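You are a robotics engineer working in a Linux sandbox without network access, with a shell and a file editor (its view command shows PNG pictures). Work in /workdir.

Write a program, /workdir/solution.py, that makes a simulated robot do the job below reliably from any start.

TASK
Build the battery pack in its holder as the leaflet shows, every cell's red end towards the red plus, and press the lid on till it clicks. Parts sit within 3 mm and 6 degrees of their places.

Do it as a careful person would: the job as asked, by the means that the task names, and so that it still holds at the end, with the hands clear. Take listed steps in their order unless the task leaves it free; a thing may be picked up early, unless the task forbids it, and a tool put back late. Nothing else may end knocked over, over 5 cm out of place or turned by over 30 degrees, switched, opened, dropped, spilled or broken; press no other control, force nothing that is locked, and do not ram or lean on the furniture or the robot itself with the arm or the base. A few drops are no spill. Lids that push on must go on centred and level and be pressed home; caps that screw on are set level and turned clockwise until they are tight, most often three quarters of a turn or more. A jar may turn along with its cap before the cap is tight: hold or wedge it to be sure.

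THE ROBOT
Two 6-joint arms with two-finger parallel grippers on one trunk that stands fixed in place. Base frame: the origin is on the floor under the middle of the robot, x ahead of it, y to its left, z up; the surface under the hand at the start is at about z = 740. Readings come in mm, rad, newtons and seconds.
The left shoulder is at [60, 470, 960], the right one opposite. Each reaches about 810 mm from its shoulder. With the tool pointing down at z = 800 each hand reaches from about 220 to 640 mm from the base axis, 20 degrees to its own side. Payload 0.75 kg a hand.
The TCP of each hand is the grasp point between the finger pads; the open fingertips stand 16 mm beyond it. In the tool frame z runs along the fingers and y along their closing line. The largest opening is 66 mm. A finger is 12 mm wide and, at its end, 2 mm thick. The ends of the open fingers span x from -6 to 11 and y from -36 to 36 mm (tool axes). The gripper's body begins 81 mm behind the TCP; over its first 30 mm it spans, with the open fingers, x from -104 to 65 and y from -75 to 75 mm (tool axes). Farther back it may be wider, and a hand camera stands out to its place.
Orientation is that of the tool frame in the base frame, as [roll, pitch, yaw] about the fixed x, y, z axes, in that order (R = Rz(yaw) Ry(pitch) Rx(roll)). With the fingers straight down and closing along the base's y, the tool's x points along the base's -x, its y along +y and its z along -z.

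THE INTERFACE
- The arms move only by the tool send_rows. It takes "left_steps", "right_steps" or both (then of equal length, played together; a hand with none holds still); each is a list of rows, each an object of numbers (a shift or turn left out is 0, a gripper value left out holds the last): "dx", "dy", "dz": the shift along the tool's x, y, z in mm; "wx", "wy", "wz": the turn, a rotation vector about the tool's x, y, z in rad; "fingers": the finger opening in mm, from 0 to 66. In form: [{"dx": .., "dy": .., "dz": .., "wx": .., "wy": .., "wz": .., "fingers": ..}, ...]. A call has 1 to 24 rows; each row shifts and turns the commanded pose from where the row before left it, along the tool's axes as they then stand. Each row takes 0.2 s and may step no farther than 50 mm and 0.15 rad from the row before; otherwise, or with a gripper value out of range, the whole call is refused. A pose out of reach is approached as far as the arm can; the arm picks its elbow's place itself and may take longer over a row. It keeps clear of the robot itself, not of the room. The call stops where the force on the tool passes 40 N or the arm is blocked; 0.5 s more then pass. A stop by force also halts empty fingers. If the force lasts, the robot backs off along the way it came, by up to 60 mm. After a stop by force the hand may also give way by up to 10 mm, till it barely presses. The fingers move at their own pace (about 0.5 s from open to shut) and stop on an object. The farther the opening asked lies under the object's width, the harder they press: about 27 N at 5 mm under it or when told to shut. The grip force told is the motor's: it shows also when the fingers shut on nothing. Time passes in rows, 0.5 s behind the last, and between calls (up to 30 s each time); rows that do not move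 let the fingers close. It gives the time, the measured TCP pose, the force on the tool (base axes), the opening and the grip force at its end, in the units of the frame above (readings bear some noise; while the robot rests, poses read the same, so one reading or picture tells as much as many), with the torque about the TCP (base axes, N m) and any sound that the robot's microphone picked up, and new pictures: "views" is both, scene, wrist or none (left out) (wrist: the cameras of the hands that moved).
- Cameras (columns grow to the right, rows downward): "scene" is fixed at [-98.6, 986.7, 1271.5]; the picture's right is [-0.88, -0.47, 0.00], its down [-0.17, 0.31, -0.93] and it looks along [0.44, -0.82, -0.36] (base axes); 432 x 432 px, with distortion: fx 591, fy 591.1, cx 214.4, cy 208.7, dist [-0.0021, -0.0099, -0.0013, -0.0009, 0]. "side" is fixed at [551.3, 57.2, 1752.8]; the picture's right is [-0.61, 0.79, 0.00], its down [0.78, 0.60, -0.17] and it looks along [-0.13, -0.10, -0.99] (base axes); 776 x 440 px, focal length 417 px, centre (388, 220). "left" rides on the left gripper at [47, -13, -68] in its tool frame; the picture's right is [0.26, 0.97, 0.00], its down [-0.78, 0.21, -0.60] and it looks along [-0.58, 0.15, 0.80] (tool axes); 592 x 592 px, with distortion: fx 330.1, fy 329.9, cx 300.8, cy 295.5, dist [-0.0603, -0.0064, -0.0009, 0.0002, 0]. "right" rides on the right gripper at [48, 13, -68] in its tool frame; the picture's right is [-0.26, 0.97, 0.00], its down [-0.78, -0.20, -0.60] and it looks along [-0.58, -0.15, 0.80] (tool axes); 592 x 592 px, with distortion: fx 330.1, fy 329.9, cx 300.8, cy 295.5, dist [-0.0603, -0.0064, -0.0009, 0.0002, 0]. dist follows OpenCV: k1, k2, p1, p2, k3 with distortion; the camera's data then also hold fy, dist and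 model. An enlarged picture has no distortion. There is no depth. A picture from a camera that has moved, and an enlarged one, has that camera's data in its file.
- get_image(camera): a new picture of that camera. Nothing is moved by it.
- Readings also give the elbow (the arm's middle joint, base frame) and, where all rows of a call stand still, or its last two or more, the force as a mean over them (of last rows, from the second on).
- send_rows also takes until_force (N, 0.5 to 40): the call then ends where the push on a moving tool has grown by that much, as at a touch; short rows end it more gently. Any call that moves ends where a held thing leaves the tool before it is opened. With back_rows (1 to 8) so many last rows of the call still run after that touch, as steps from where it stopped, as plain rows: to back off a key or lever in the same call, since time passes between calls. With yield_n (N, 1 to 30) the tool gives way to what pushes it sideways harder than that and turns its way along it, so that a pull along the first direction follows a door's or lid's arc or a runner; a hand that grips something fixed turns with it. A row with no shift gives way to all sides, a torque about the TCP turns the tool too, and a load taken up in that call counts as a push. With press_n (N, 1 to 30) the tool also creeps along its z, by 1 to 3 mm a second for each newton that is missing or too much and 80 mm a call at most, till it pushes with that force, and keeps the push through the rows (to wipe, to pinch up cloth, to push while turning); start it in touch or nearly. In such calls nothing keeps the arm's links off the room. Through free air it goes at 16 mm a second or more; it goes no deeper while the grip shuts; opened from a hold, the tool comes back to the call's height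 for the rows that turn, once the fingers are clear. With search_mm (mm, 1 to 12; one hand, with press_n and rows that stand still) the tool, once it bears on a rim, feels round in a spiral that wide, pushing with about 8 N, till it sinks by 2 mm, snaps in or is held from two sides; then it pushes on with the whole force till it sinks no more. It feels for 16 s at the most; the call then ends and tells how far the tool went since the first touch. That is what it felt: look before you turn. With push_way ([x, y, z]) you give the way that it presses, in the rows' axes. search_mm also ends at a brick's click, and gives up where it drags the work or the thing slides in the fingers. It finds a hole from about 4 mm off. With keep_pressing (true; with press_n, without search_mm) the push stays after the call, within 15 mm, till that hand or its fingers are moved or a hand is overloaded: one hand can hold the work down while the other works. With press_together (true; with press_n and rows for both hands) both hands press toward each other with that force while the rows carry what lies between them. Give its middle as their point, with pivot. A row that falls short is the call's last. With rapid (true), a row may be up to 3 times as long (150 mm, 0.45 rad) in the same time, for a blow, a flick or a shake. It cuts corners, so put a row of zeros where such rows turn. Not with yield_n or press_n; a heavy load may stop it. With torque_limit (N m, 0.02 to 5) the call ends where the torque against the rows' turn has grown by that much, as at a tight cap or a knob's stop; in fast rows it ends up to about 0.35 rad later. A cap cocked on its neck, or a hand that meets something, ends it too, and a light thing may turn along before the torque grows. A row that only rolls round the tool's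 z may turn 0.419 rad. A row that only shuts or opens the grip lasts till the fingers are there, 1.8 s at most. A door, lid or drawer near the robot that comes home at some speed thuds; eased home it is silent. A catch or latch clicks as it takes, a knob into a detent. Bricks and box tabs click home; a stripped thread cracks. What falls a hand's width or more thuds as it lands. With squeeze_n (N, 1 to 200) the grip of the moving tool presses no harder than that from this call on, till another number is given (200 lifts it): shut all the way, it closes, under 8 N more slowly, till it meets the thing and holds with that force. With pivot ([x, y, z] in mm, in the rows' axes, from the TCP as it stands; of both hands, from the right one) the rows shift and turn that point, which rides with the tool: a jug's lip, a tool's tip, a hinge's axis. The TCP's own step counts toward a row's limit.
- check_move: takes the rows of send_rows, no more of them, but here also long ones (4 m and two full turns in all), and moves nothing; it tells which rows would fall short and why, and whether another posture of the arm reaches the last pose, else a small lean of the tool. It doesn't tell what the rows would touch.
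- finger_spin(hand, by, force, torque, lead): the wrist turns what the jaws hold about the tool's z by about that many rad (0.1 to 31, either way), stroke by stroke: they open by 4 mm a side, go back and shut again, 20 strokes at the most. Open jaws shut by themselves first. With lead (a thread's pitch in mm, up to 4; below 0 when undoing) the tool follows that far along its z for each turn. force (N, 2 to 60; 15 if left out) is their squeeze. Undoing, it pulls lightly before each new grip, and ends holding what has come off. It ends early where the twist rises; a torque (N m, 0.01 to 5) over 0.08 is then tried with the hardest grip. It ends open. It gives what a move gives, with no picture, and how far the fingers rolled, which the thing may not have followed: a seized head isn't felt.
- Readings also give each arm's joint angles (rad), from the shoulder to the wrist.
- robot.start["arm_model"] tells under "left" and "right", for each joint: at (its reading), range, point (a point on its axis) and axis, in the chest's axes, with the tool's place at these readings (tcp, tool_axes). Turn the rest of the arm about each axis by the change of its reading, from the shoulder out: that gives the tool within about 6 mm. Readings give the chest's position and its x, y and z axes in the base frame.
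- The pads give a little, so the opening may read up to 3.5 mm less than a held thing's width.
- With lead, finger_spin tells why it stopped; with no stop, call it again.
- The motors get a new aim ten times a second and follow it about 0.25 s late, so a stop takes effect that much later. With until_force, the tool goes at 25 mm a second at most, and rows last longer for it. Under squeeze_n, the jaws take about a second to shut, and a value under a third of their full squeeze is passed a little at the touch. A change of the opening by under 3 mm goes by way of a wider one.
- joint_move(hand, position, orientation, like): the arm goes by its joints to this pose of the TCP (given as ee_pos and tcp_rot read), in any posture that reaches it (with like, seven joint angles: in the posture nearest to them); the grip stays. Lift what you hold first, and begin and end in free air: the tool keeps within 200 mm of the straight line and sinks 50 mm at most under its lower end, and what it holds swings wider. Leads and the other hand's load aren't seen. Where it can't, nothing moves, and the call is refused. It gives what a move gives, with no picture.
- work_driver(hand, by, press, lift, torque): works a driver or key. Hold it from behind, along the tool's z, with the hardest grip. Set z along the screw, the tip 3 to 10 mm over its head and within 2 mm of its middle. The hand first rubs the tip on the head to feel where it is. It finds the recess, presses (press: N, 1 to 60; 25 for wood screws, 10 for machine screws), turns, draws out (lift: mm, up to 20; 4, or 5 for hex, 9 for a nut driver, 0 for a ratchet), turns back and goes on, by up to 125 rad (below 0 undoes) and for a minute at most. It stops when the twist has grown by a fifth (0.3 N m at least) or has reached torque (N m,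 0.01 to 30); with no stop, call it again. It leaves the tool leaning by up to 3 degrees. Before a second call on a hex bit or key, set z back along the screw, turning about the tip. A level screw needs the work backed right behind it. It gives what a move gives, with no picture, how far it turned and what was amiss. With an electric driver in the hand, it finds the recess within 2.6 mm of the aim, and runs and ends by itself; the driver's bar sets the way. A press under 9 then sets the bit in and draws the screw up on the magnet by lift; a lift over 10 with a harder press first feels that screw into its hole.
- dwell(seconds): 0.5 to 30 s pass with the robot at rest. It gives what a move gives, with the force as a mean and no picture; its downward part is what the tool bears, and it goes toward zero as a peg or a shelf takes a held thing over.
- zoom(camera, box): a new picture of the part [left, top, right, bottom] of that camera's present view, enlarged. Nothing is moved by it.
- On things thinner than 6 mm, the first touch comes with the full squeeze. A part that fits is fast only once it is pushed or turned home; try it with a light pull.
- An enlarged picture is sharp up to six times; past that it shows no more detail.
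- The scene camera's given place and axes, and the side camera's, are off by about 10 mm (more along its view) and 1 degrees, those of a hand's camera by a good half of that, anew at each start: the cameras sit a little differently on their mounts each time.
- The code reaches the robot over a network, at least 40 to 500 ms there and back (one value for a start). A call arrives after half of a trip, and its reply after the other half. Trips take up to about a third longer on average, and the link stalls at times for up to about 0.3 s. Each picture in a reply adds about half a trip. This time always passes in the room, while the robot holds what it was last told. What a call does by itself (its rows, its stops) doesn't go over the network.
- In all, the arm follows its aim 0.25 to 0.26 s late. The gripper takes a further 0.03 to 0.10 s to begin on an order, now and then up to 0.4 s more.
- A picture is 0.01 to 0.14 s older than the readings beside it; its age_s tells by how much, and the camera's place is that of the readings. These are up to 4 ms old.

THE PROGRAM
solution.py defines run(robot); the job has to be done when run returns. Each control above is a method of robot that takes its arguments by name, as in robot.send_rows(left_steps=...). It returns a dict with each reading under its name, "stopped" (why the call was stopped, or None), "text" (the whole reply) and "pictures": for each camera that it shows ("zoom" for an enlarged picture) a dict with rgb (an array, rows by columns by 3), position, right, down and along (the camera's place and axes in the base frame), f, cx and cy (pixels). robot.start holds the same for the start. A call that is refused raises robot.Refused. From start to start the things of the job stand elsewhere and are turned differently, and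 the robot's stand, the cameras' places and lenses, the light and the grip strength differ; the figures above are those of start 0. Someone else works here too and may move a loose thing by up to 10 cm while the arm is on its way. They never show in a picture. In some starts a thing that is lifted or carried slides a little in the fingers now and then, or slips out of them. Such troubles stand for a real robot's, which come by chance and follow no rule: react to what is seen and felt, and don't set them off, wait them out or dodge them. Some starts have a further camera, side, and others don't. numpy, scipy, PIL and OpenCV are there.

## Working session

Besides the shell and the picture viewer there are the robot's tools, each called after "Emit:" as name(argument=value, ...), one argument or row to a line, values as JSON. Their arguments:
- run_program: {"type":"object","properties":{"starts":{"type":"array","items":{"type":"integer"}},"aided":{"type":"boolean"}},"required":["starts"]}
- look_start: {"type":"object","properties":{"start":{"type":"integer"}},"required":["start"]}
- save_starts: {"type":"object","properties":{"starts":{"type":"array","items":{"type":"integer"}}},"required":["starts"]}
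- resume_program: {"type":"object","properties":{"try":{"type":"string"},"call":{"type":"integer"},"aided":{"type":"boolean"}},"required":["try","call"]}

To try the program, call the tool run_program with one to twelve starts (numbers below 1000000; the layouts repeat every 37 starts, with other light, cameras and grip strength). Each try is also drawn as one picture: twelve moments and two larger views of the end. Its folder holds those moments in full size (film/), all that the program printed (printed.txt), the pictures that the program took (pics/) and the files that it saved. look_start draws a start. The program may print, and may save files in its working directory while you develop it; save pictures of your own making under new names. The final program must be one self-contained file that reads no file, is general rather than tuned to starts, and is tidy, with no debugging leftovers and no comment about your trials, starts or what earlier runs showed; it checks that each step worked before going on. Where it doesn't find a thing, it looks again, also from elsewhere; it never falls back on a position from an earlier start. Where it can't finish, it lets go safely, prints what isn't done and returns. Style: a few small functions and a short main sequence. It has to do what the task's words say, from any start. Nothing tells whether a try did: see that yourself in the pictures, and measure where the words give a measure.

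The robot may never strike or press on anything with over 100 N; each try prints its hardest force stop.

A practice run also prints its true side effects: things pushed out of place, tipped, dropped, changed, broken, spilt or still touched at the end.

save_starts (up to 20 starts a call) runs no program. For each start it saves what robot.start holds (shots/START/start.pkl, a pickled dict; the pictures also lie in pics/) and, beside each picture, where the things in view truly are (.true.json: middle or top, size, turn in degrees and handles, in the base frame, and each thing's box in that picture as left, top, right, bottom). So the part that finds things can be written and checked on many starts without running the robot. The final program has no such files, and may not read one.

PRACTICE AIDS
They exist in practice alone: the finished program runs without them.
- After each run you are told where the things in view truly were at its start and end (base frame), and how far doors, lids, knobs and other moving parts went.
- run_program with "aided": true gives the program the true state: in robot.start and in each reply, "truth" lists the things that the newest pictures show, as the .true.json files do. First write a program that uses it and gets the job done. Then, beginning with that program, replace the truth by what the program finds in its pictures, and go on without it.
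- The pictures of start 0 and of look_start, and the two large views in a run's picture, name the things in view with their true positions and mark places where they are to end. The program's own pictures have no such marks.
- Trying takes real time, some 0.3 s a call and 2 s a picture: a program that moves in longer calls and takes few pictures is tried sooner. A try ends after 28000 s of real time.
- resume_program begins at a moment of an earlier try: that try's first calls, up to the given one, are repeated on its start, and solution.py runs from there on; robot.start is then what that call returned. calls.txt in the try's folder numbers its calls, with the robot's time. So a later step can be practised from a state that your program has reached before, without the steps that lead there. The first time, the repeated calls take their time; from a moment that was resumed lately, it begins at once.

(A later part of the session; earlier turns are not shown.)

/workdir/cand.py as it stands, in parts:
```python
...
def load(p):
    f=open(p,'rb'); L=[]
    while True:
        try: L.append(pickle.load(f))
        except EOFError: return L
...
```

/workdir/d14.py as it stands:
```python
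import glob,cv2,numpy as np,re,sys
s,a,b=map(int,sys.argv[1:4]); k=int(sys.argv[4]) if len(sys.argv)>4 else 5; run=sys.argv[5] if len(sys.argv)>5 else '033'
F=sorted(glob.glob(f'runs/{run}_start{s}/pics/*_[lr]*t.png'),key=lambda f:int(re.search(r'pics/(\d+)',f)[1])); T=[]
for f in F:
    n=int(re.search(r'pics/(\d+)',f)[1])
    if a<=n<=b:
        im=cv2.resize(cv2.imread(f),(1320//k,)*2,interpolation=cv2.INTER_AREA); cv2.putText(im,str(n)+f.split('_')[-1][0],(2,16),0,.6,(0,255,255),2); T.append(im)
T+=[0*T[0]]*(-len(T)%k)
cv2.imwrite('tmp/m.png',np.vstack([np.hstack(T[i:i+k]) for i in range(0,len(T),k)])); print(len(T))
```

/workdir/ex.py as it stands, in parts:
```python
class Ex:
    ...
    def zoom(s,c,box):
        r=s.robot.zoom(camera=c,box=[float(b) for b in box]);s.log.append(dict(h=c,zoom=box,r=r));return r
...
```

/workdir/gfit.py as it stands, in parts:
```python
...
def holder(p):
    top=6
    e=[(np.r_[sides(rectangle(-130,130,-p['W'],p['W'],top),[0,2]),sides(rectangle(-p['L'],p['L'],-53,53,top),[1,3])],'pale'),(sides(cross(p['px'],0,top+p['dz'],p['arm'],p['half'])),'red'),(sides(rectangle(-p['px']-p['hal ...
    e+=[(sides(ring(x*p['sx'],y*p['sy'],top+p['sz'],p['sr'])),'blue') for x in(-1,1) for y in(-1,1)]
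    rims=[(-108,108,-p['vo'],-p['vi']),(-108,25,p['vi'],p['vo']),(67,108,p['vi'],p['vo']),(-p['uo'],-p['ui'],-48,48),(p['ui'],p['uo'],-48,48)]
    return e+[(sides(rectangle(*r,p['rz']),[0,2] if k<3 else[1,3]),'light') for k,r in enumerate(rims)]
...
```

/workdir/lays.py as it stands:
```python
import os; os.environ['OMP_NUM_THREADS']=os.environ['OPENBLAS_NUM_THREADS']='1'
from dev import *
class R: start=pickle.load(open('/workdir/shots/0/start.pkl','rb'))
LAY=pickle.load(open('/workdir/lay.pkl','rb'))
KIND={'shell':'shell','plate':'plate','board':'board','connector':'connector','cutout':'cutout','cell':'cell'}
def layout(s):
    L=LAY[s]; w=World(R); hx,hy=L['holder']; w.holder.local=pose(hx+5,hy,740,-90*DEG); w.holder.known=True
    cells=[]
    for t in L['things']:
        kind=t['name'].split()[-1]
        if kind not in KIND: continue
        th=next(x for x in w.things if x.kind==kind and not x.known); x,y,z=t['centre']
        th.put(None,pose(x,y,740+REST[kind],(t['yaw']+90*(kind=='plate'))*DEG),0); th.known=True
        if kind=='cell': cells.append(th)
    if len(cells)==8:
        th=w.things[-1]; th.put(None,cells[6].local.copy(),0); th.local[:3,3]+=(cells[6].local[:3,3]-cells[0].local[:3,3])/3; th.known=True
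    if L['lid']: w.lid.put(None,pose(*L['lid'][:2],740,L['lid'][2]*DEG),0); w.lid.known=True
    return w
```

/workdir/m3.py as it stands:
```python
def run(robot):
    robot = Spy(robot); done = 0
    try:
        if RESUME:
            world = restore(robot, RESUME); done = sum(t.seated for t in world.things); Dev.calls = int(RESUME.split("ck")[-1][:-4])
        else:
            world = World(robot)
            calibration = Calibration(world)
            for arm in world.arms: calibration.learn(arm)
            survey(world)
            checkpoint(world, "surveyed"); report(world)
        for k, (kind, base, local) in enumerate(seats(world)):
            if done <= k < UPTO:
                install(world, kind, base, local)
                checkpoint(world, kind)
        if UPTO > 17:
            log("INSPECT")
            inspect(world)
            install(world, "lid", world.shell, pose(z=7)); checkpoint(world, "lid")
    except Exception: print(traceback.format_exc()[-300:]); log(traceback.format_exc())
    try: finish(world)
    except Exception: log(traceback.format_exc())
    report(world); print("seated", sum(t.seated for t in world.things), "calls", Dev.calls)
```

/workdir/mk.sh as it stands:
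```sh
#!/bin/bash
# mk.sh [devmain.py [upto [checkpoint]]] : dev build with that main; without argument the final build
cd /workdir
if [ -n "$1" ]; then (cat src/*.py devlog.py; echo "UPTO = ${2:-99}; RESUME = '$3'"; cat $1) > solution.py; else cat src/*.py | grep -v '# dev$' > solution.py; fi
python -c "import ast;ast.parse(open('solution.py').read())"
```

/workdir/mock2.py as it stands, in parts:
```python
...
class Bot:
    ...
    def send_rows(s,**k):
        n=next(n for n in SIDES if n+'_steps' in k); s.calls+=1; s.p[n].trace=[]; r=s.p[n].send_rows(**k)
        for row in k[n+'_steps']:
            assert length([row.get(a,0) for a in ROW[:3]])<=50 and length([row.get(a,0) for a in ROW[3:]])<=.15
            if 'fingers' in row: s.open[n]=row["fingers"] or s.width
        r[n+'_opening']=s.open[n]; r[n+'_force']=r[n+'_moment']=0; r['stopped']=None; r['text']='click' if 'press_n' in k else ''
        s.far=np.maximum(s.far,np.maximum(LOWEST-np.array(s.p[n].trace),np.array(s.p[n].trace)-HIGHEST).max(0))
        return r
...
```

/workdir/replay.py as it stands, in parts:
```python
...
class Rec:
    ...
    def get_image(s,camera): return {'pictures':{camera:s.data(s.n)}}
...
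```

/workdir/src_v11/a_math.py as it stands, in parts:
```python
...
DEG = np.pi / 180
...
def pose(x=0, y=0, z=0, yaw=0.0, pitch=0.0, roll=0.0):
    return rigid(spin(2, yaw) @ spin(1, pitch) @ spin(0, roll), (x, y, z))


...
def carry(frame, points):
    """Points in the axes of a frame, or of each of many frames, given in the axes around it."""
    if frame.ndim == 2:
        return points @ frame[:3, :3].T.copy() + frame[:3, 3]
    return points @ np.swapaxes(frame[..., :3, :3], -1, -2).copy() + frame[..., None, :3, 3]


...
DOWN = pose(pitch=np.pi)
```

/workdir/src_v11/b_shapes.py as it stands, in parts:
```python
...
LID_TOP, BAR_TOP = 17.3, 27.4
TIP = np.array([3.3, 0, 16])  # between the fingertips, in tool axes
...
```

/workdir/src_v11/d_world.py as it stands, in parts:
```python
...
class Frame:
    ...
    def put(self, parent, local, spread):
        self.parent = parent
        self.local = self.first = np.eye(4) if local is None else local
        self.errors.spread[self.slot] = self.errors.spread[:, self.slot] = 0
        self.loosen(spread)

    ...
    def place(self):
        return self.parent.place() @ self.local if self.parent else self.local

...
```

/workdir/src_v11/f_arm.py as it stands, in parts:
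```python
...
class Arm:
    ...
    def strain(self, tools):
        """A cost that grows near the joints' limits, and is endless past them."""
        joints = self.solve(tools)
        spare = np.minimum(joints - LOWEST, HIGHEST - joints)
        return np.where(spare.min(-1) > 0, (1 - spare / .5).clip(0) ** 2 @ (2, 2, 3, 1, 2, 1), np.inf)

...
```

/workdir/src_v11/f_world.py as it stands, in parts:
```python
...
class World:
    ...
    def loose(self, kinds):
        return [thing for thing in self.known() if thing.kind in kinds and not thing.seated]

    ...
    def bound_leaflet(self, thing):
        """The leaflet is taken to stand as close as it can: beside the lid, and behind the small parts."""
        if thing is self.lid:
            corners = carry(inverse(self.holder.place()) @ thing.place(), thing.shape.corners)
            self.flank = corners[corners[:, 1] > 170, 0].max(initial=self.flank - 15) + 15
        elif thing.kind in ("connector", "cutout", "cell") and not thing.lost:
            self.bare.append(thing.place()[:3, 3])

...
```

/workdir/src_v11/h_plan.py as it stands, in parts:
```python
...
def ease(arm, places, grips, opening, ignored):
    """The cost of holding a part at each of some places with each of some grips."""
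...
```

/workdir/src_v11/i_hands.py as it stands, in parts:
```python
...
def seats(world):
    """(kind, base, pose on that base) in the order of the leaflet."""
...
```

```bash
cd /workdir; awk '$1>=330 && $1<=470 {printf "%s:%d:%s ",$1,$2,substr($4,1,1)}' runs/034_start261/calls.txt; python d14.py 261 340 480 5 034; ls runs/034_start261/film
```

```text
330:581:s 331:587:s 332:588:s 333:589:s 334:591:d 335:591:g 336:593:s 337:594:s 338:595:s 339:596:s 340:597:s 341:598:s 342:599:s 343:600:s 344:602:s 345:603:s 346:604:d 347:604:g 348:608:s 349:609:d 350:609:g 351:612:s 352:613:d 353:613:g 354:615:s 355:616:s 356:617:s 357:618:s 358:618:s 359:620:s 360:621:s 361:623:s 362:624:s 363:625:d 364:625:g 365:636:s 366:637:s 367:638:d 368:639:g 369:640:s 370:642:s 371:643:s 372:644:s 373:644:s 374:646:s 375:647:s 376:649:s 377:650:d 378:650:g 379:655:s 380:656:d 381:657:g 382:660:s 383:661:d 384:661:g 385:664:s 386:665:s 387:666:s 388:666:s 389:667:s 390:668:s 391:669:s 392:670:s 393:671:s 394:672:s 395:673:s 396:675:s 397:676:s 398:677:d 399:678:g 400:680:s 401:681:s 402:681:s 403:682:s 404:683:s 405:685:s 406:686:s 407:688:s 408:689:s 409:690:d 410:690:g 411:699:s 412:700:s 413:701:d 414:701:g 415:702:s 416:704:s 417:705:s 418:706:s 419:707:s 420:708:s 421:709:s 422:710:s 423:711:s 424:712:s 425:713:s 426:714:s 427:715:s 428:715:s 429:716:s 430:717:s 431:719:s 432:721:s 433:722:s 434:730:s 435:733:s 436:734:s 437:735:d 438:735:g 439:737:s 440:739:s 441:739:s 442:740:s 443:742:s 444:743:s 445:745:s 446:746:d 447:746:g 448:750:s 449:751:d 450:751:g 451:753:s 452:754:s 453:755:s 454:756:s 455:757:s 456:759:s 457:761:s 458:762:s 459:763:d 460:763:g 461:766:s 462:767:d 463:767:g 464:773:s 465:777:s 466:778:d 467:778:g 468:781:s 469:782:d 470:782:g 20
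00_0s.png
01_52s.png
02_94s.png
03_159s.png
04_235s.png
05_360s.png
06_494s.png
07_716s.png
08_838s.png
09_1037s.png
10_1216s.png
11_1466s.png
```

View /workdir/tmp/m.png

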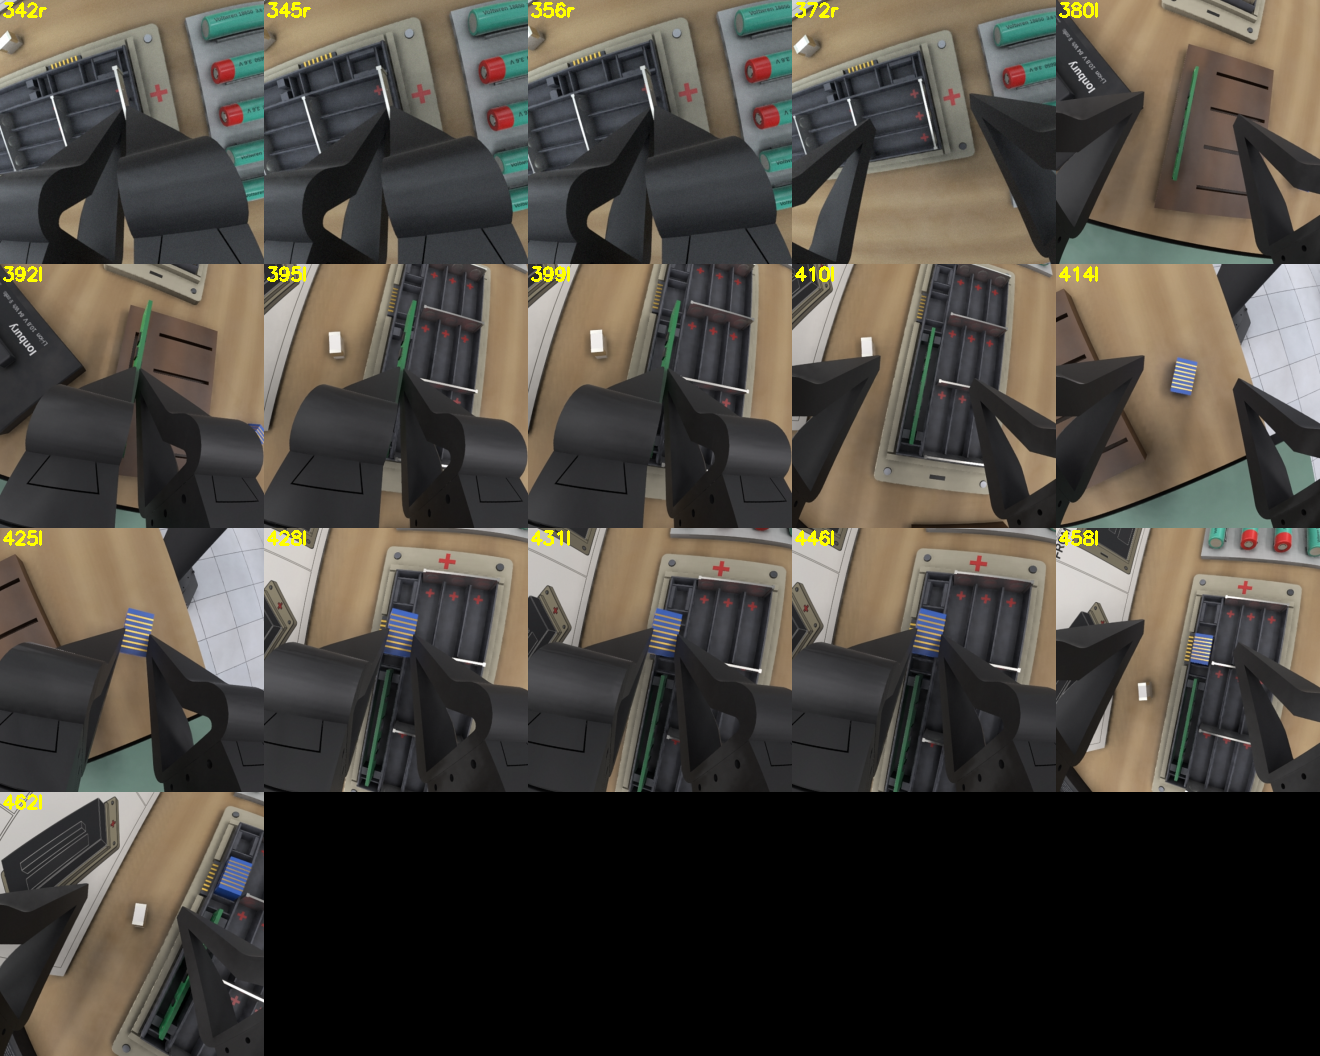

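```bash
cd /workdir; python d14.py 261 460 535 4 034
```

```text
12
```

View /workdir/tmp/m.png

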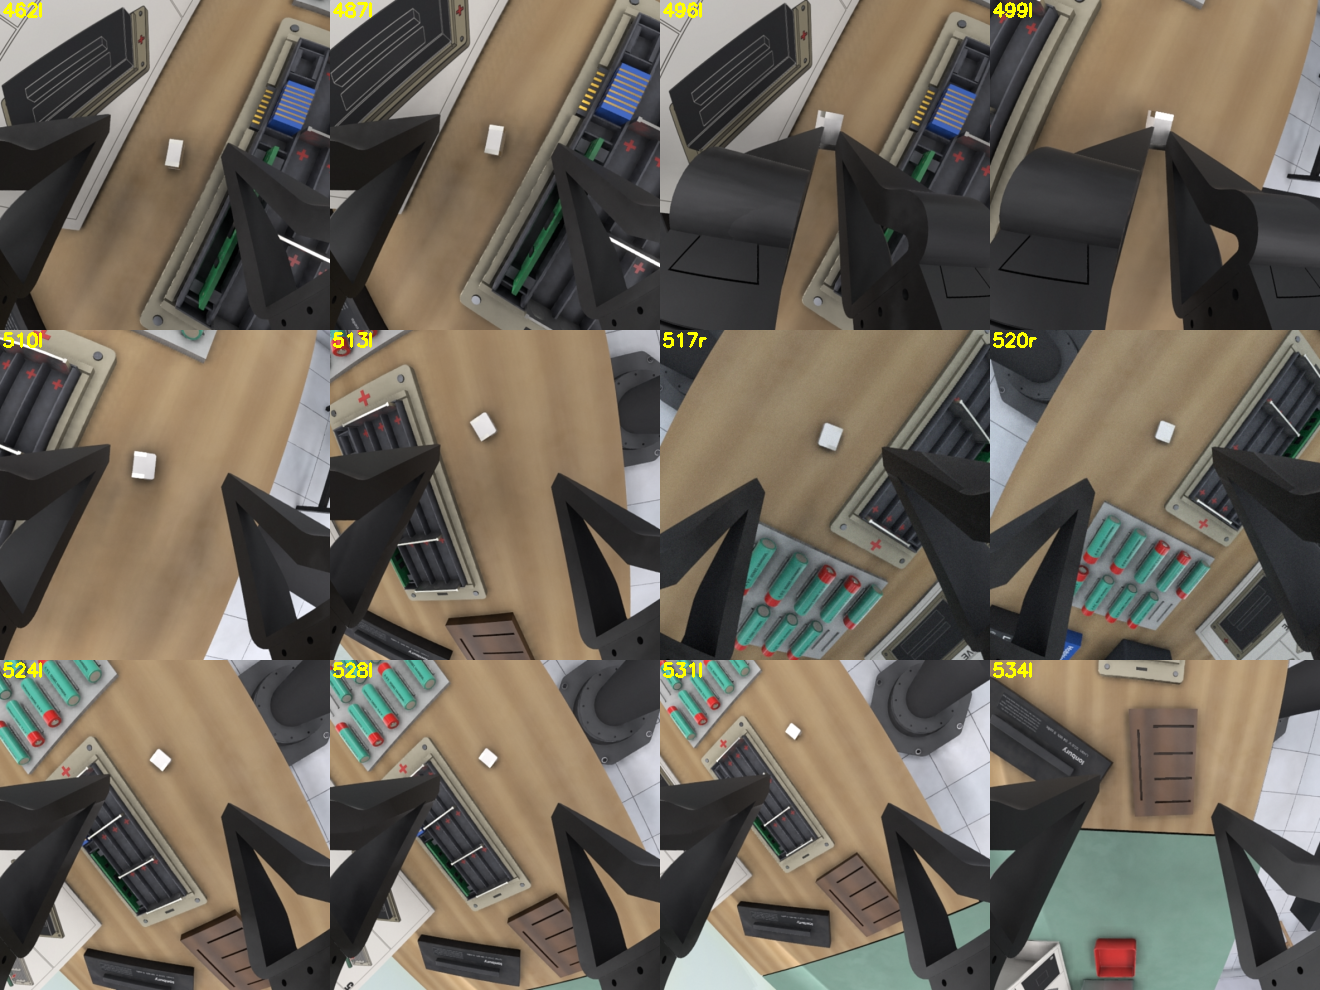

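```bash
cd /workdir; python - <<'E'
import cv2,numpy as np,json,glob
T=[]
for n in (462,487,496,499,510):
    f=f'runs/034_start261/pics/{n}_left.png'; im=cv2.imread(f); j=json.load(open(f[:-3]+'json'))
    print(n,{k:np.round(j[k],2).tolist() for k in ('position','along','right') if k in j})
    T.append(cv2.resize(im[170:330,220:380],(400,400),interpolation=cv2.INTER_CUBIC))
T.append(0*T[0])
cv2.imwrite('tmp/m.png',np.vstack([np.hstack(T[:3]),np.hstack(T[3:])]))
E
sed -n 60,141p src/b_shapes.py
```

```text
462 {'position': [626.3, 78.5, 884.7], 'along': [0.18, -0.09, -0.98], 'right': [-0.87, -0.48, -0.12]}
487 {'position': [623.3, 66.8, 877.6], 'along': [0.12, 0.04, -0.99], 'right': [-0.86, -0.5, -0.13]}
496 {'position': [629.0, 67.7, 892.1], 'along': [0.15, 0.01, -0.99], 'right': [-0.86, -0.49, -0.13]}
499 {'position': [436.3, 5.8, 870.2], 'along': [-0.2, -0.06, -0.98], 'right': [-0.89, -0.41, 0.21]}
510 {'position': [439.5, 4.2, 890.7], 'along': [-0.2, -0.07, -0.98], 'right': [-0.89, -0.4, 0.21]}
            (-116.2, -110.6, -48, 48), (110.6, 116.2, -48, 48)]
    edges = [(sides(rectangle(-132, 132, -62.6, 62.6, BASE), ALONG), "blue"),
             (sides(rectangle(-140.3, 140.3, -54, 54, BASE), ACROSS), "blue"),
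             (sides(cross(128.25, 0, BASE + .6, 8.1, 2.1)), "red"),
             (sides(rectangle(-130.35, -126.15, -8.1, 8.1, BASE + .6)), "dark")]
    edges += [(sides(ring(x, y, BASE + 1.6, 3.55)), "blue") for x in (-129.3, 129.3) for y in (-50, 50)]
    edges += [(sides(rectangle(*rim, BASE + 6.1), ALONG if k < 3 else ACROSS), "light")
              for k, rim in enumerate(rims)]
    solids = [block(-140.3, 140.3, -62.6, 62.6, 0, BASE)] + [block(*rim, BASE, BASE + 6.1) for rim in rims]
    return Shape(solids, [], edges, (280, 125, BASE, "beige"), (ring(128.25, 0, BASE, 1), "red"))


def shell_shape():
    ribs = [(x - 31.7, x + 31.7, y - .6, y + .6, RIB) for x in (-PITCH, 0, PITCH) for y in (-LANE, 0)]
    walls = [(-105, 105, *y, WALL) for y in ((-44.9, -43.7), (21.5, 23.15), (43.7, 44.9))]
    ends = [(x - .4, x + .4, -44, 44, WALL) for x in (-106.8, 106.8)]
    stops = [(x - .6, x + .6, 24, 43, 10.5) for x in (-97.5, 17.2, 29.1, 63.45, 76.3, 100.6)]
    clamps = [(x - 4.1, x + 4.1, *y, 10.5) for x in (-88.7, 8.2) for y in ((24, 31), (35.9, 43))]
    cheeks = [(78, 99, *y, 10.5) for y in ((24, 26.8), (39.9, 43))]
    pluses = [(24.15 + x, y, FLOOR + .1) for x in (-PITCH, 0, PITCH) for y in LANE * np.arange(-1.5, 1)]
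    edges = [(sides(rectangle(*top), keep), "light")
             for tops, keep in ((ribs + walls, ALONG), (stops + clamps, ACROSS),
                                (clamps[::2] + cheeks[:1], [2]), (clamps[1::2] + cheeks[1:], [0]))
             for top in tops]
    edges += [(sides(cross(*plus, 4.1, 1.1)), "red") for plus in pluses]
    solids = [block(-107.4, 107.4, -45.5, 45.5, 0, FLOOR), block(26.5, 65, 45.5, 52.5, 0, 5)]
    for x0, x1, y0, y1, z in ribs + walls + ends + stops + clamps + cheeks:
        solids.append(np.r_[rectangle(x0, x1, y0, y1, z),
                            block(x0 - .7, x1 + .7, y0 - .7, y1 + .7, FLOOR, z - 1.5)])
    outline = np.r_[block(-107.6, 107.6, -45.7, 45.7, 0, WALL - 2), rectangle(-107.1, 107.1, -44.9, 44.9, WALL)]
    return Shape(solids, [(outline, "dark")], edges, (215, 91, 8, "dark"), (np.array(pluses), "red"))


def plate_shape():
    edges = [(sides(rectangle(-28, 28, -1, 1, 9), ALONG), "light"),
             (sides(rectangle(28, 31, -1.5, 1.5, 9), [0, 1, 2]), "light"),
             (sides(rectangle(-31, -28, -1.5, 1.5, 9), [0, 2, 3]), "light")]
    return Shape([block(-31, 31, -1, 1, -9, 9)], [], edges, (62, 2, 9, "light"))


def brick_shape(long, wide, high, look):
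    body = block(-long / 2, long / 2, -wide / 2, wide / 2, -high / 2, high / 2)
    return Shape([body], [], [(sides(body[4:]), look)], (long, wide, high / 2, look))


def connector_shape():
    body = block(-15.1, 15.1, -9.1, 9.1, -9, 9)
    pins = [(sides(rectangle(x - .85, x + .85, -9, 9, 9.05), ACROSS), "gold") for x in 3.6 * np.arange(-3, 4)]
    return Shape([body], [(body, "blue")], pins, (32, 20, 2, "blue"))


def cell_shape():
    green = barrel((-32.5, RADIUS - .7), (-31.7, RADIUS), (20.6, RADIUS))
    red = barrel((20.6, RADIUS), (31.7, RADIUS), (32.5, RADIUS - .7))
    cap = np.array([[x, y, 8] for x in (24, 26, 28) for y in (-4, 0, 4)])
    return Shape([barrel((-32.4, RADIUS - .1), (32.4, RADIUS - .1))], [(green, "green"), (red, "red")],
                 [], (65, 18, 0, "vivid"), (cap, "red"))


def lid_shape():
    body, bar = block(-110.5, 110.5, -47.8, 47.8, 0, LID_TOP), block(-69.4, 69.4, -6.9, 6.9, LID_TOP, BAR_TOP)
    label = np.array([[(x, y, LID_TOP) for x in range(-72, 73, 3)] for y in np.arange(-38, -13, 1.5)])
    return Shape([body, bar], [(body, "dark")], [(sides(bar[4:]), "light")],
                 (222, 98, 9, "dark"), (label, "print"))


def finger_section(side, opening, rise):
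    """The corners of a finger so far above its tip."""
    return np.array([[x, side * (opening / 2 + y), TIP[2] - rise] for x in (-1.7 - .35 * rise, 8.5 + .2 * rise)
                     for y in (.096 * rise, 1.77 + .443 * rise)])


@functools.cache
def hand_shape(opening):
    wedges, roots = [], []
    for side in (1, -1):
        wedges.append(np.r_[finger_section(side, opening, 0), finger_section(side, opening, 55)])
        back = [[x, side * (opening / 2 + y), z] for x, z, out in ((-26, -80, 40), (28, -80, 40), (27, -45, 28))
                for y in (5.5, out)]
        roots.append(np.r_[wedges[-1][4:], back])
    return Shape(wedges + roots, [(wedge, "dark") for wedge in wedges])
```

View /workdir/tmp/m.png

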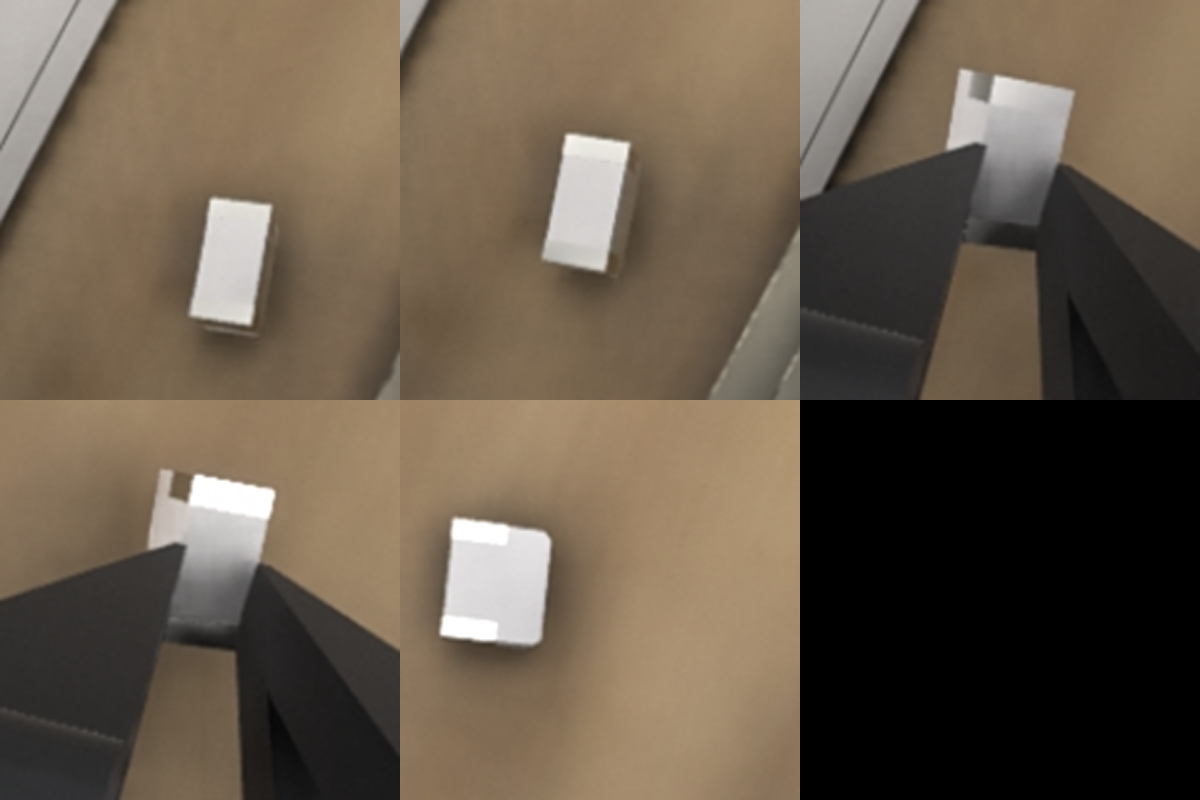

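```bash
cd /workdir; cp solution.py tmp/solution_034.py; sed -n 451,459p runs/034_start261/calls.txt; ls runs/034_start261; cat > solution.py <<'E'
import numpy as np
def show(tag, robot):
    r = robot.get_image(camera="left")
    print(tag, r["left_ee_pos"], r["left_tcp_rot"], r["left_force"], r["left_opening"], [t for t in r.get("truth", []) if "cutout" in t["name"]])
def run(robot):
    print(robot.start["text"][:600])
    show("before", robot)
    robot.zoom(camera="left", box=[220, 170, 380, 330])
    for o in (12, 15, 20, 66):
        robot.send_rows(left_steps=[{"fingers": o}])
        show(o, robot)
E
```

```text
451 753.5 s send_rows
452 754.4 s send_rows
453 755.3 s send_rows
454 756.2 s send_rows
455 757.5 s send_rows
456 759.4 s send_rows
457 761.1 s send_rows
458 762.0 s send_rows
459 763.2 s dwell
calls.txt
film
film.png
pics
printed.txt
solution.py
```

Emit:
resume_program(
  try="034_start261",
  call=454,
  aided=true,
)

```text
start 261: the program crashed; ended at 757 s after 1 calls; force stops 0; side effects: bp fuse is still touched; picture: runs/035_start261/film.png
truly, at the start (base frame, mm): grey pack shell middle [405.0, 79.0, 746.0], turned -97.0 degrees; nickel contact plate middle [487.0, 361.0, 755.0], turned -84.0 degrees; nickel contact plate middle [491.0, 322.0, 755.0], turned -84.0 degrees; nickel contact plate middle [496.0, 282.0, 755.0], turned -84.0 degrees; nickel contact plate middle [500.0, 242.0, 755.0], turned -84.0 degrees; green guard board middle [548.0, 308.0, 755.0], turned -84.0 degrees; blue pack connector middle [391.0, 323.0, 749.0], turned 59.0 degrees; white thermal cutout middle [648.0, 54.0, 748.0], turned 107.0 degrees; lithium cell middle [446.0, -173.0, 755.0], turned -88.0 degrees; lithium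 cell middle [449.0, -257.0, 755.0], turned 92.0 degrees; lithium cell middle [484.0, -172.0, 755.0], turned -88.0 degrees; lithium cell middle [487.0, -256.0, 755.0], turned -88.0 degrees; lithium cell middle [522.0, -171.0, 755.0], turned 92.0 degrees; lithium cell middle [525.0, -255.0, 755.0], turned -88.0 degrees; lithium cell middle [560.0, -170.0, 755.0], turned 92.0 degrees; lithium cell middle [563.0, -254.0, 755.0], turned -88.0 degrees
truly, at the end (base frame, mm): grey pack shell middle [558.0, 40.0, 754.0], turned -90.0 degrees; nickel contact plate middle [543.0, -64.0, 760.0], turned -90.0 degrees; nickel contact plate middle [544.0, 5.0, 760.0], turned -90.0 degrees; nickel contact plate middle [543.0, 74.0, 760.0], turned -90.0 degrees; nickel contact plate middle [544.0, 143.0, 760.0], turned -90.0 degrees; green guard board middle [588.0, 80.0, 760.0], turned -90.0 degrees; blue pack connector middle [588.0, -7.0, 760.0], turned 91.0 degrees; white thermal cutout middle [424.0, -23.0, 751.0], turned 103.0 degrees; lithium cell middle [446.0, -173.0, 755.0], turned -88.0 degrees; lithium cell middle [449.0, -257.0, 755.0], turned 92.0 degrees; lithium cell middle [484.0, -172.0, 755.0], turned -88.0 degrees; lithium cell middle [487.0, -256.0, 755.0], turned -88.0 degrees; lithium cell middle [522.0, -171.0, 755.0], turned 92.0 degrees; lithium cell middle [525.0, -255.0, 755.0], turned -88.0 degrees; lithium cell middle [560.0, -170.0, 755.0], turned 92.0 degrees; lithium cell middle [563.0, -254.0, 755.0], turned -88.0 degrees
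t: 756.2
left_ee_pos: [423.4, -1.4, 773.4]
left_tcp_rot: [3.074, -0.641, -1.311]
left_force: [-9.4, 8.9, 8.1]
left_moment: [0.12, 0.32, -0.3]
left_opening: 8.9
left_gripper_force: 32.9
left_joint angles: [0.796, 0.822, 0.0, 1.424, 0.836, 0.497, 1.934]
left_elbow: [242.1, 283.9, 1120.9]
right_ee_pos: [295.2, -400.7, 995.8]
right_tcp_rot: [-3.109, 0.033, -2.833]
right_force: [-0.2, -0.4, -0.6]
right_moment: [-0.02, -0.01, 0.02]
right_opening: 66.0
right_gripper_force: 0.0
right_joint angles: [0.314, -0.375, 0.0, 2.166, -0.035, 1.318, 0.014]
right_elbow: [7.9, -487.0, 1261.0]
left joints allow a 
Traceback (most recent call last):
  File "solution.py", line 7, in run
    show("before", robot)
    ~~~~^^^^^^^^^^^^^^^^^
  File "solution.py", line 4, in show
    print(tag, r["left_ee_pos"], r["left_tcp_rot"], r["left_force"], r["left_opening"], [t for t in r.get("truth", []) if "cutout" in t["name"]])
               ~^^^^^^^^^^^^^^^
KeyError: 'left_ee_pos'
```

```bash
cd /workdir; cat > solution.py <<'E'
import numpy as np
def show(tag, r):
    print(tag, r["left_ee_pos"], r["left_tcp_rot"], r["left_force"], r["left_opening"], [t for t in r.get("truth", []) if "cutout" in t["name"]])
def run(robot):
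    show("before", robot.send_rows(left_steps=[{"dz": 0}], views="both"))
    robot.zoom(camera="left", box=[220, 170, 380, 330])
    for o in (13, 17, 22, 66):
        show(o, robot.send_rows(left_steps=[{"fingers": o}], views="wrist"))
E
```

```text
(no output)
```

Emit:
resume_program(
  try="034_start261",
  call=454,
  aided=true,
)

```text
start 261: the program ran to its end; ended at 763 s after 6 calls; force stops 0; side effects: none; picture: runs/036_start261/film.png
truly, at the start (base frame, mm): grey pack shell middle [405.0, 79.0, 746.0], turned -97.0 degrees; nickel contact plate middle [487.0, 361.0, 755.0], turned -84.0 degrees; nickel contact plate middle [491.0, 322.0, 755.0], turned -84.0 degrees; nickel contact plate middle [496.0, 282.0, 755.0], turned -84.0 degrees; nickel contact plate middle [500.0, 242.0, 755.0], turned -84.0 degrees; green guard board middle [548.0, 308.0, 755.0], turned -84.0 degrees; blue pack connector middle [391.0, 323.0, 749.0], turned 59.0 degrees; white thermal cutout middle [648.0, 54.0, 748.0], turned 107.0 degrees; lithium cell middle [446.0, -173.0, 755.0], turned -88.0 degrees; lithium cell middle [449.0, -257.0, 755.0], turned 92.0 degrees; lithium cell middle [484.0, -172.0, 755.0], turned -88.0 degrees; lithium cell middle [487.0, -256.0, 755.0], turned -88.0 degrees; lithium cell middle [522.0, -171.0, 755.0], turned 92.0 degrees; lithium cell middle [525.0, -255.0, 755.0], turned -88.0 degrees; lithium cell middle [560.0, -170.0, 755.0], turned 92.0 degrees; lithium cell middle [563.0, -254.0, 755.0], turned -88.0 degrees
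truly, at the end (base frame, mm): grey pack shell middle [558.0, 40.0, 754.0], turned -90.0 degrees; nickel contact plate middle [543.0, -64.0, 760.0], turned -90.0 degrees; nickel contact plate middle [544.0, 5.0, 760.0], turned -90.0 degrees; nickel contact plate middle [543.0, 74.0, 760.0], turned -90.0 degrees; nickel contact plate middle [544.0, 143.0, 760.0], turned -90.0 degrees; green guard board middle [588.0, 80.0, 760.0], turned -90.0 degrees; blue pack connector middle [588.0, -7.0, 760.0], turned 91.0 degrees; white thermal cutout middle [419.0, -29.0, 745.0], turned 109.0 degrees; lithium cell middle [446.0, -173.0, 755.0], turned -88.0 degrees; lithium cell middle [449.0, -257.0, 755.0], turned 92.0 degrees; lithium cell middle [484.0, -172.0, 755.0], turned -88.0 degrees; lithium cell middle [487.0, -256.0, 755.0], turned -88.0 degrees; lithium cell middle [522.0, -171.0, 755.0], turned 92.0 degrees; lithium cell middle [525.0, -255.0, 755.0], turned -88.0 degrees; lithium cell middle [560.0, -170.0, 755.0], turned 92.0 degrees; lithium cell middle [563.0, -254.0, 755.0], turned -88.0 degrees
before [423.6, -1.5, 773.4] [3.074, -0.641, -1.311] [-7.7, 7.8, 7.5] 8.9 [{'name': 'white thermal cutout', 'centre': [424.0, -23.0, 751.0], 'size': [20.0, 10.0, 17.0], 'yaw': 103.0, 'tilt': 20, 'foot_top_z': [739.0, 763.0]}]
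13 [424.7, -2.2, 773.3] [3.079, -0.646, -1.314] [-6.3, 4.6, 4.7] 12.9 [{'name': 'white thermal cutout', 'centre': [422.0, -28.0, 749.0], 'size': [20.0, 10.0, 17.0], 'yaw': 109.0, 'tilt': 35, 'foot_top_z': [739.0, 759.0]}]
17 [424.7, -2.6, 772.9] [3.079, -0.65, -1.316] [-5.7, 4.2, 4.7] 16.9 [{'name': 'white thermal cutout', 'centre': [421.0, -29.0, 749.0], 'size': [20.0, 10.0, 17.0], 'yaw': 109.0, 'tilt': 49, 'foot_top_z': [739.0, 758.0]}]
22 [425.0, -1.8, 772.3] [3.075, -0.644, -1.308] [-7.9, 7.0, 4.9] 21.9 [{'name': 'white thermal cutout', 'centre': [419.0, -29.0, 745.0], 'size': [20.0, 10.0, 17.0], 'yaw': 109.0, 'tilt': 90, 'foot_top_z': [740.0, 750.0]}]
66 [425.1, -1.8, 772.1] [3.077, -0.644, -1.311] [-3.0, 2.9, 4.1] 66.0 [{'name': 'white thermal cutout', 'centre': [419.0, -29.0, 745.0], 'size': [20.0, 10.0, 17.0], 'yaw': 109.0, 'tilt': 90, 'foot_top_z': [740.0, 750.0]}]
```

```bash
cd /workdir; cat > solution.py <<'E'
import numpy as np
from scipy.spatial.transform import Rotation
def show(tag, r):
    print(tag, r["left_ee_pos"], r["left_force"], r["left_opening"], [(t["centre"], t["yaw"], t.get("tilt")) for t in r.get("truth", []) if "cutout" in t["name"]])
def run(robot):
    R = Rotation.from_euler("xyz", robot.start["left_tcp_rot"]).as_matrix()
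    d = R.T @ (0, 0, -2.)
    for k in range(4):
        show(k, robot.send_rows(left_steps=[dict(zip(("dx", "dy", "dz"), d.tolist()))], views="wrist"))
    show("open", robot.send_rows(left_steps=[{"fingers": 66}], views="wrist"))
E
```

```text
(no output)
```

Emit:
resume_program(
  try="034_start261",
  call=454,
  aided=true,
)

```text
start 261: the program ran to its end; ended at 762 s after 5 calls; force stops 0; side effects: none; picture: runs/037_start261/film.png
truly, at the start (base frame, mm): grey pack shell middle [405.0, 79.0, 746.0], turned -97.0 degrees; nickel contact plate middle [487.0, 361.0, 755.0], turned -84.0 degrees; nickel contact plate middle [491.0, 322.0, 755.0], turned -84.0 degrees; nickel contact plate middle [496.0, 282.0, 755.0], turned -84.0 degrees; nickel contact plate middle [500.0, 242.0, 755.0], turned -84.0 degrees; green guard board middle [548.0, 308.0, 755.0], turned -84.0 degrees; blue pack connector middle [391.0, 323.0, 749.0], turned 59.0 degrees; white thermal cutout middle [648.0, 54.0, 748.0], turned 107.0 degrees; lithium cell middle [446.0, -173.0, 755.0], turned -88.0 degrees; lithium cell middle [449.0, -257.0, 755.0], turned 92.0 degrees; lithium cell middle [484.0, -172.0, 755.0], turned -88.0 degrees; lithium cell middle [487.0, -256.0, 755.0], turned -88.0 degrees; lithium cell middle [522.0, -171.0, 755.0], turned 92.0 degrees; lithium cell middle [525.0, -255.0, 755.0], turned -88.0 degrees; lithium cell middle [560.0, -170.0, 755.0], turned 92.0 degrees; lithium cell middle [563.0, -254.0, 755.0], turned -88.0 degrees
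truly, at the end (base frame, mm): grey pack shell middle [558.0, 40.0, 754.0], turned -90.0 degrees; nickel contact plate middle [543.0, -64.0, 760.0], turned -90.0 degrees; nickel contact plate middle [544.0, 5.0, 760.0], turned -90.0 degrees; nickel contact plate middle [543.0, 74.0, 760.0], turned -90.0 degrees; nickel contact plate middle [544.0, 143.0, 760.0], turned -90.0 degrees; green guard board middle [588.0, 80.0, 760.0], turned -90.0 degrees; blue pack connector middle [588.0, -7.0, 760.0], turned 91.0 degrees; white thermal cutout middle [426.0, -26.0, 748.0], turned 101.0 degrees; lithium cell middle [446.0, -173.0, 755.0], turned -88.0 degrees; lithium cell middle [449.0, -257.0, 755.0], turned 92.0 degrees; lithium cell middle [484.0, -172.0, 755.0], turned -88.0 degrees; lithium cell middle [487.0, -256.0, 755.0], turned -88.0 degrees; lithium cell middle [522.0, -171.0, 755.0], turned 92.0 degrees; lithium cell middle [525.0, -255.0, 755.0], turned -88.0 degrees; lithium cell middle [560.0, -170.0, 755.0], turned 92.0 degrees; lithium cell middle [563.0, -254.0, 755.0], turned -88.0 degrees
0 [424.5, -2.1, 773.3] [-8.6, 9.4, 8.0] 8.8 [([424.0, -23.0, 751.0], 102.0, 19)]
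1 [425.0, -2.5, 773.0] [-11.0, 11.4, 11.3] 8.8 [([425.0, -23.0, 751.0], 102.0, 19)]
2 [425.4, -3.3, 773.0] [-10.7, 10.9, 10.8] 8.8 [([425.0, -24.0, 751.0], 102.0, 19)]
3 [425.9, -3.8, 772.9] [-9.2, 10.6, 9.9] 8.8 [([426.0, -25.0, 751.0], 102.0, 18)]
open [425.5, -2.7, 766.3] [-3.1, 3.8, 5.7] 66.0 [([426.0, -26.0, 748.0], 101.0, 0)]
```

```bash
cd /workdir; cp tmp/solution_034.py solution.py; grep -h "\] table" runs/03[0-2]*/log.txt | awk '{$1="";print}' | head -40
```

```text
 table [-0.58 0.01 1.37 -0.49 0.48 -0.31]
 table [ 0.8 0.35 0.59 0.14 0.07 -0.12]
 table [-0.17 0.49 1.47 -0.11 -0.01 0.24]
 table [ 1.71 1.54 1.18 -0.15 0.24 0.18]
 table [-0.42 -0.11 0.9 -0.36 -0.06 -0.38]
 table [ 0.32 0.91 1.04 0.66 -0.07 0.24]
 table [ 0.36 0.96 0.97 -0.11 0.52 -0.33]
 table [ 0.06 0.07 0.87 -0.25 0.49 -0.1 ]
 table [ 0.22 -0.3 0.92 0.05 -0.2 -0.15]
 table [ 0.38 -0.4 0.45 0.31 -0.29 -0.59]
 table [ 0.12 -1.21 0.98 -0.19 0.08 -0.04]
 table [-0.03 0.77 0.79 -0.1 0.11 0.02]
 table [ 1.16 -0.32 0.24 0.48 -0.14 0.39]
 table [ 0.41 0.88 0.8 0.12 -0.01 -0.21]
 table [-1.05 1.03 1.69 -0.08 -0.27 -0.04]
 table [-1.17 0.29 1.43 -0.18 0.2 -0.09]
 table [-1.82 0.91 1.27 0.21 -0.07 -0. ]
 table [ 0.53 -0.5 0.96 0.07 0.07 -0.19]
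 table [ 0.06 -2.03 1.46 -0.29 -0.26 0.13]
 table [ 0.23 0.57 1. 0.36 0.37 -0.43]
 table [-0.34 0.82 0.78 0.18 0.08 0.04]
 table [ 0.23 -0.41 0.5 -0.17 -0.13 0.06]
 table [ 0.18 -0.4 0.73 -0.17 -0.17 -0. ]
 table [-0.77 0.67 0.31 0.46 -0.36 0.08]
 table [ 0.14 0.49 0.17 0.4 -0.29 0.39]
 table [ 0.06 0.02 1.01 0.46 -0.1 0.29]
 table [ 0.14 0.82 0.41 -0.27 0.07 0.26]
 table [-0.71 1.16 1.22 0.15 0.02 0.34]
 table [-0.01 -1.64 0.67 -0.2 0.29 -0.44]
 table [-0.12 -0.33 -0.02 0.74 -0.23 -0.36]
 table [-0.06 -0.16 1.22 -0.31 0.19 -0.09]
 table [-0.18 -0.56 0.78 0.05 -0.23 -0.21]
 table [-0.97 1.22 1.09 0.26 0.41 0.12]
 table [ 0.07 0.6 0.97 0.23 0.2 -0.07]
 table [-0.25 0.11 1.17 -0.07 -0.12 0.38]
 table [ 0.6 1.65 0.41 0.35 0.04 -0.25]
 table [ 0.26 -0.54 0.6 -0.14 0.3 -0.22]
 table [-0.68 -0.03 0.79 0.73 0.76 0.04]
 table [-0.72 1.12 1.17 0.15 0.37 -0.17]
 table [-0.06 0.23 0.85 0.85 0.47 0.12]
```

```bash
cd /workdir; ./mk.sh m3.py; cat dev.py | head -20; cat > d16.py <<'E'
from lays import *
import time
w=layout(33); [w.bound_leaflet(t) for t in w.things]
for k,(kind,base,local) in enumerate(seats(w)):
    t=w.loose([kind])[0]; t.put(base,local,0); t.seated=True
lid=w.lid; base=lid.local.copy(); print(base[:3,3],w.flank,w.front,w.holder.place()[:3,3])
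def hk(xs,acr,yaws,leans):
    P=list(itertools.product(xs,acr,yaws,leans,(0,np.pi)))
    return P,np.array([pose(x, a[0], LID_TOP + a[1] + 5.1 * np.sin(lean * DEG), yaw * DEG, lean * DEG)@ pose(yaw=face) @ DOWN @ pose(*-TIP) for x,a,yaw,lean,face in P])
sets={'old':hk(range(-50,51,25),((26, 2.5), (20, 2.5), (16, 4.5)),range(-120,-59,15),range(14,50,7)),
 'new':hk(range(-60,61,20),((26, 2.5), (20, 2.5), (16, 4.5)),range(-135,-44,15),range(14,64,7))}
arm=w.arms[0]
for dx,dy,fl in [(0,0,0),(5,0,0),(10,0,0),(15,0,0),(25,0,0),(40,0,0),(0,-10,0),(0,0,10),(0,0,20),(10,0,10)]:
    lid.local=pose(dx,dy)@base; w.flank=-220; w.bound_leaflet(lid); w.flank+=fl
    away=pose(yaw=np.pi*(lid.place()[0,1]<0)); o=[]
    for n,(P,H) in sets.items():
        H=away@H; tips=carry(H,TIP[None])[:,0]; t=time.time()
        c=ease(arm,lid.place()[None],H,0,[])[0]+(tips[:,0]/40)**2-.3*abs(tips[:,1]); r=np.isfinite(arm.strain(lid.place()@H)).sum()
        o.append('%s reach %d ok %d c %.1f %s'%(n,r,np.isfinite(c).sum(),c.min(),P[c.argmin()][:4]))
    print(dx,dy,fl,' | '.join(o))
E
python d16.py; python d14.py 292 0 130 6 034
```

```text
import glob,pickle,sys,time
log=log_move=log_view=log_sight=lambda *a:None
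for f in sorted(glob.glob('/workdir/src/*.py')): exec(compile(open(f).read(),f,'exec'))
from mont import mont
np.set_printoptions(precision=2,suppress=True,linewidth=170)
def draw(pic,S,s=2,gain=1.3,crop=True,pad=25):
    im=cv2.resize(np.clip(pic.rgb[...,::-1]*gain,0,255).astype('u1'),None,fx=s,fy=s,interpolation=cv2.INTER_CUBIC);B=[]
    for g in S:
        if g is None or not hasattr(g,'strokes'): continue
        k=g.strokes;sh=k.slopes@g.twist;t,d=k.pull(sh,.8)
        for m,sp,n,h,w in zip(k.middle,k.span,k.inward,sh,d):
            a,b=[(((m+n*h+e*sp)+.5)*s-.5)*8 for e in(-.3,.3)];B.append(a/8)
            cv2.line(im,tuple(int(x) for x in a),tuple(int(x) for x in b),(0,255,0) if w>.5 else (0,255,255) if w>.2 else (0,0,255),1,cv2.LINE_AA,3)
    if crop and B:
        lo=np.maximum(np.min(B,0)-pad*s,0).astype(int);hi=(np.max(B,0)+pad*s).astype(int);im=im[lo[1]:hi[1],lo[0]:hi[0]]
    return im
[724.47 183.95 740.  ] -118.97824056020642 100 [559. -60. 740.]
0 0 0 old reach 41 ok 40 c -2.5 (-25, (26, 2.5), -105, 49) | new reach 105 ok 69 c -2.3 (-40, (26, 2.5), -105, 49)
5 0 0 old reach 26 ok 24 c -1.7 (-50, (26, 2.5), -105, 49) | new reach 70 ok 46 c -2.0 (-40, (26, 2.5), -105, 49)
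10 0 0 old reach 14 ok 14 c -1.3 (-50, (26, 2.5), -105, 49) | new reach 42 ok 27 c -0.9 (-60, (26, 2.5), -105, 49)
15 0 0 old reach 7 ok 7 c 8.2 (-50, (20, 2.5), -105, 49) | new reach 28 ok 16 c 8.6 (-60, (20, 2.5), -105, 49)
25 0 0 old reach 0 ok 0 c inf (-50, (26, 2.5), -120, 14) | new reach 4 ok 2 c 25.0 (-60, (16, 4.5), -120, 56)
40 0 0 old reach 0 ok 0 c inf (-50, (26, 2.5), -120, 14) | new reach 0 ok 0 c inf (-60, (26, 2.5), -135, 14)
0 -10 0 old reach 29 ok 29 c -1.8 (-50, (26, 2.5), -105, 49) | new reach 84 ok 55 c -2.1 (-40, (26, 2.5), -105, 49)
0 0 10 old reach 41 ok 40 c -2.5 (-25, (26, 2.5), -105, 49) | new reach 105 ok 69 c -2.3 (-40, (26, 2.5), -105, 49)
0 0 20 old reach 41 ok 40 c -2.5 (-25, (26, 2.5), -105, 49) | new reach 105 ok 69 c -2.3 (-40, (26, 2.5), -105, 49)
10 0 10 old reach 14 ok 14 c -1.3 (-50, (26, 2.5), -105, 49) | new reach 42 ok 27 c -0.9 (-60, (26, 2.5), -105, 49)
30
```

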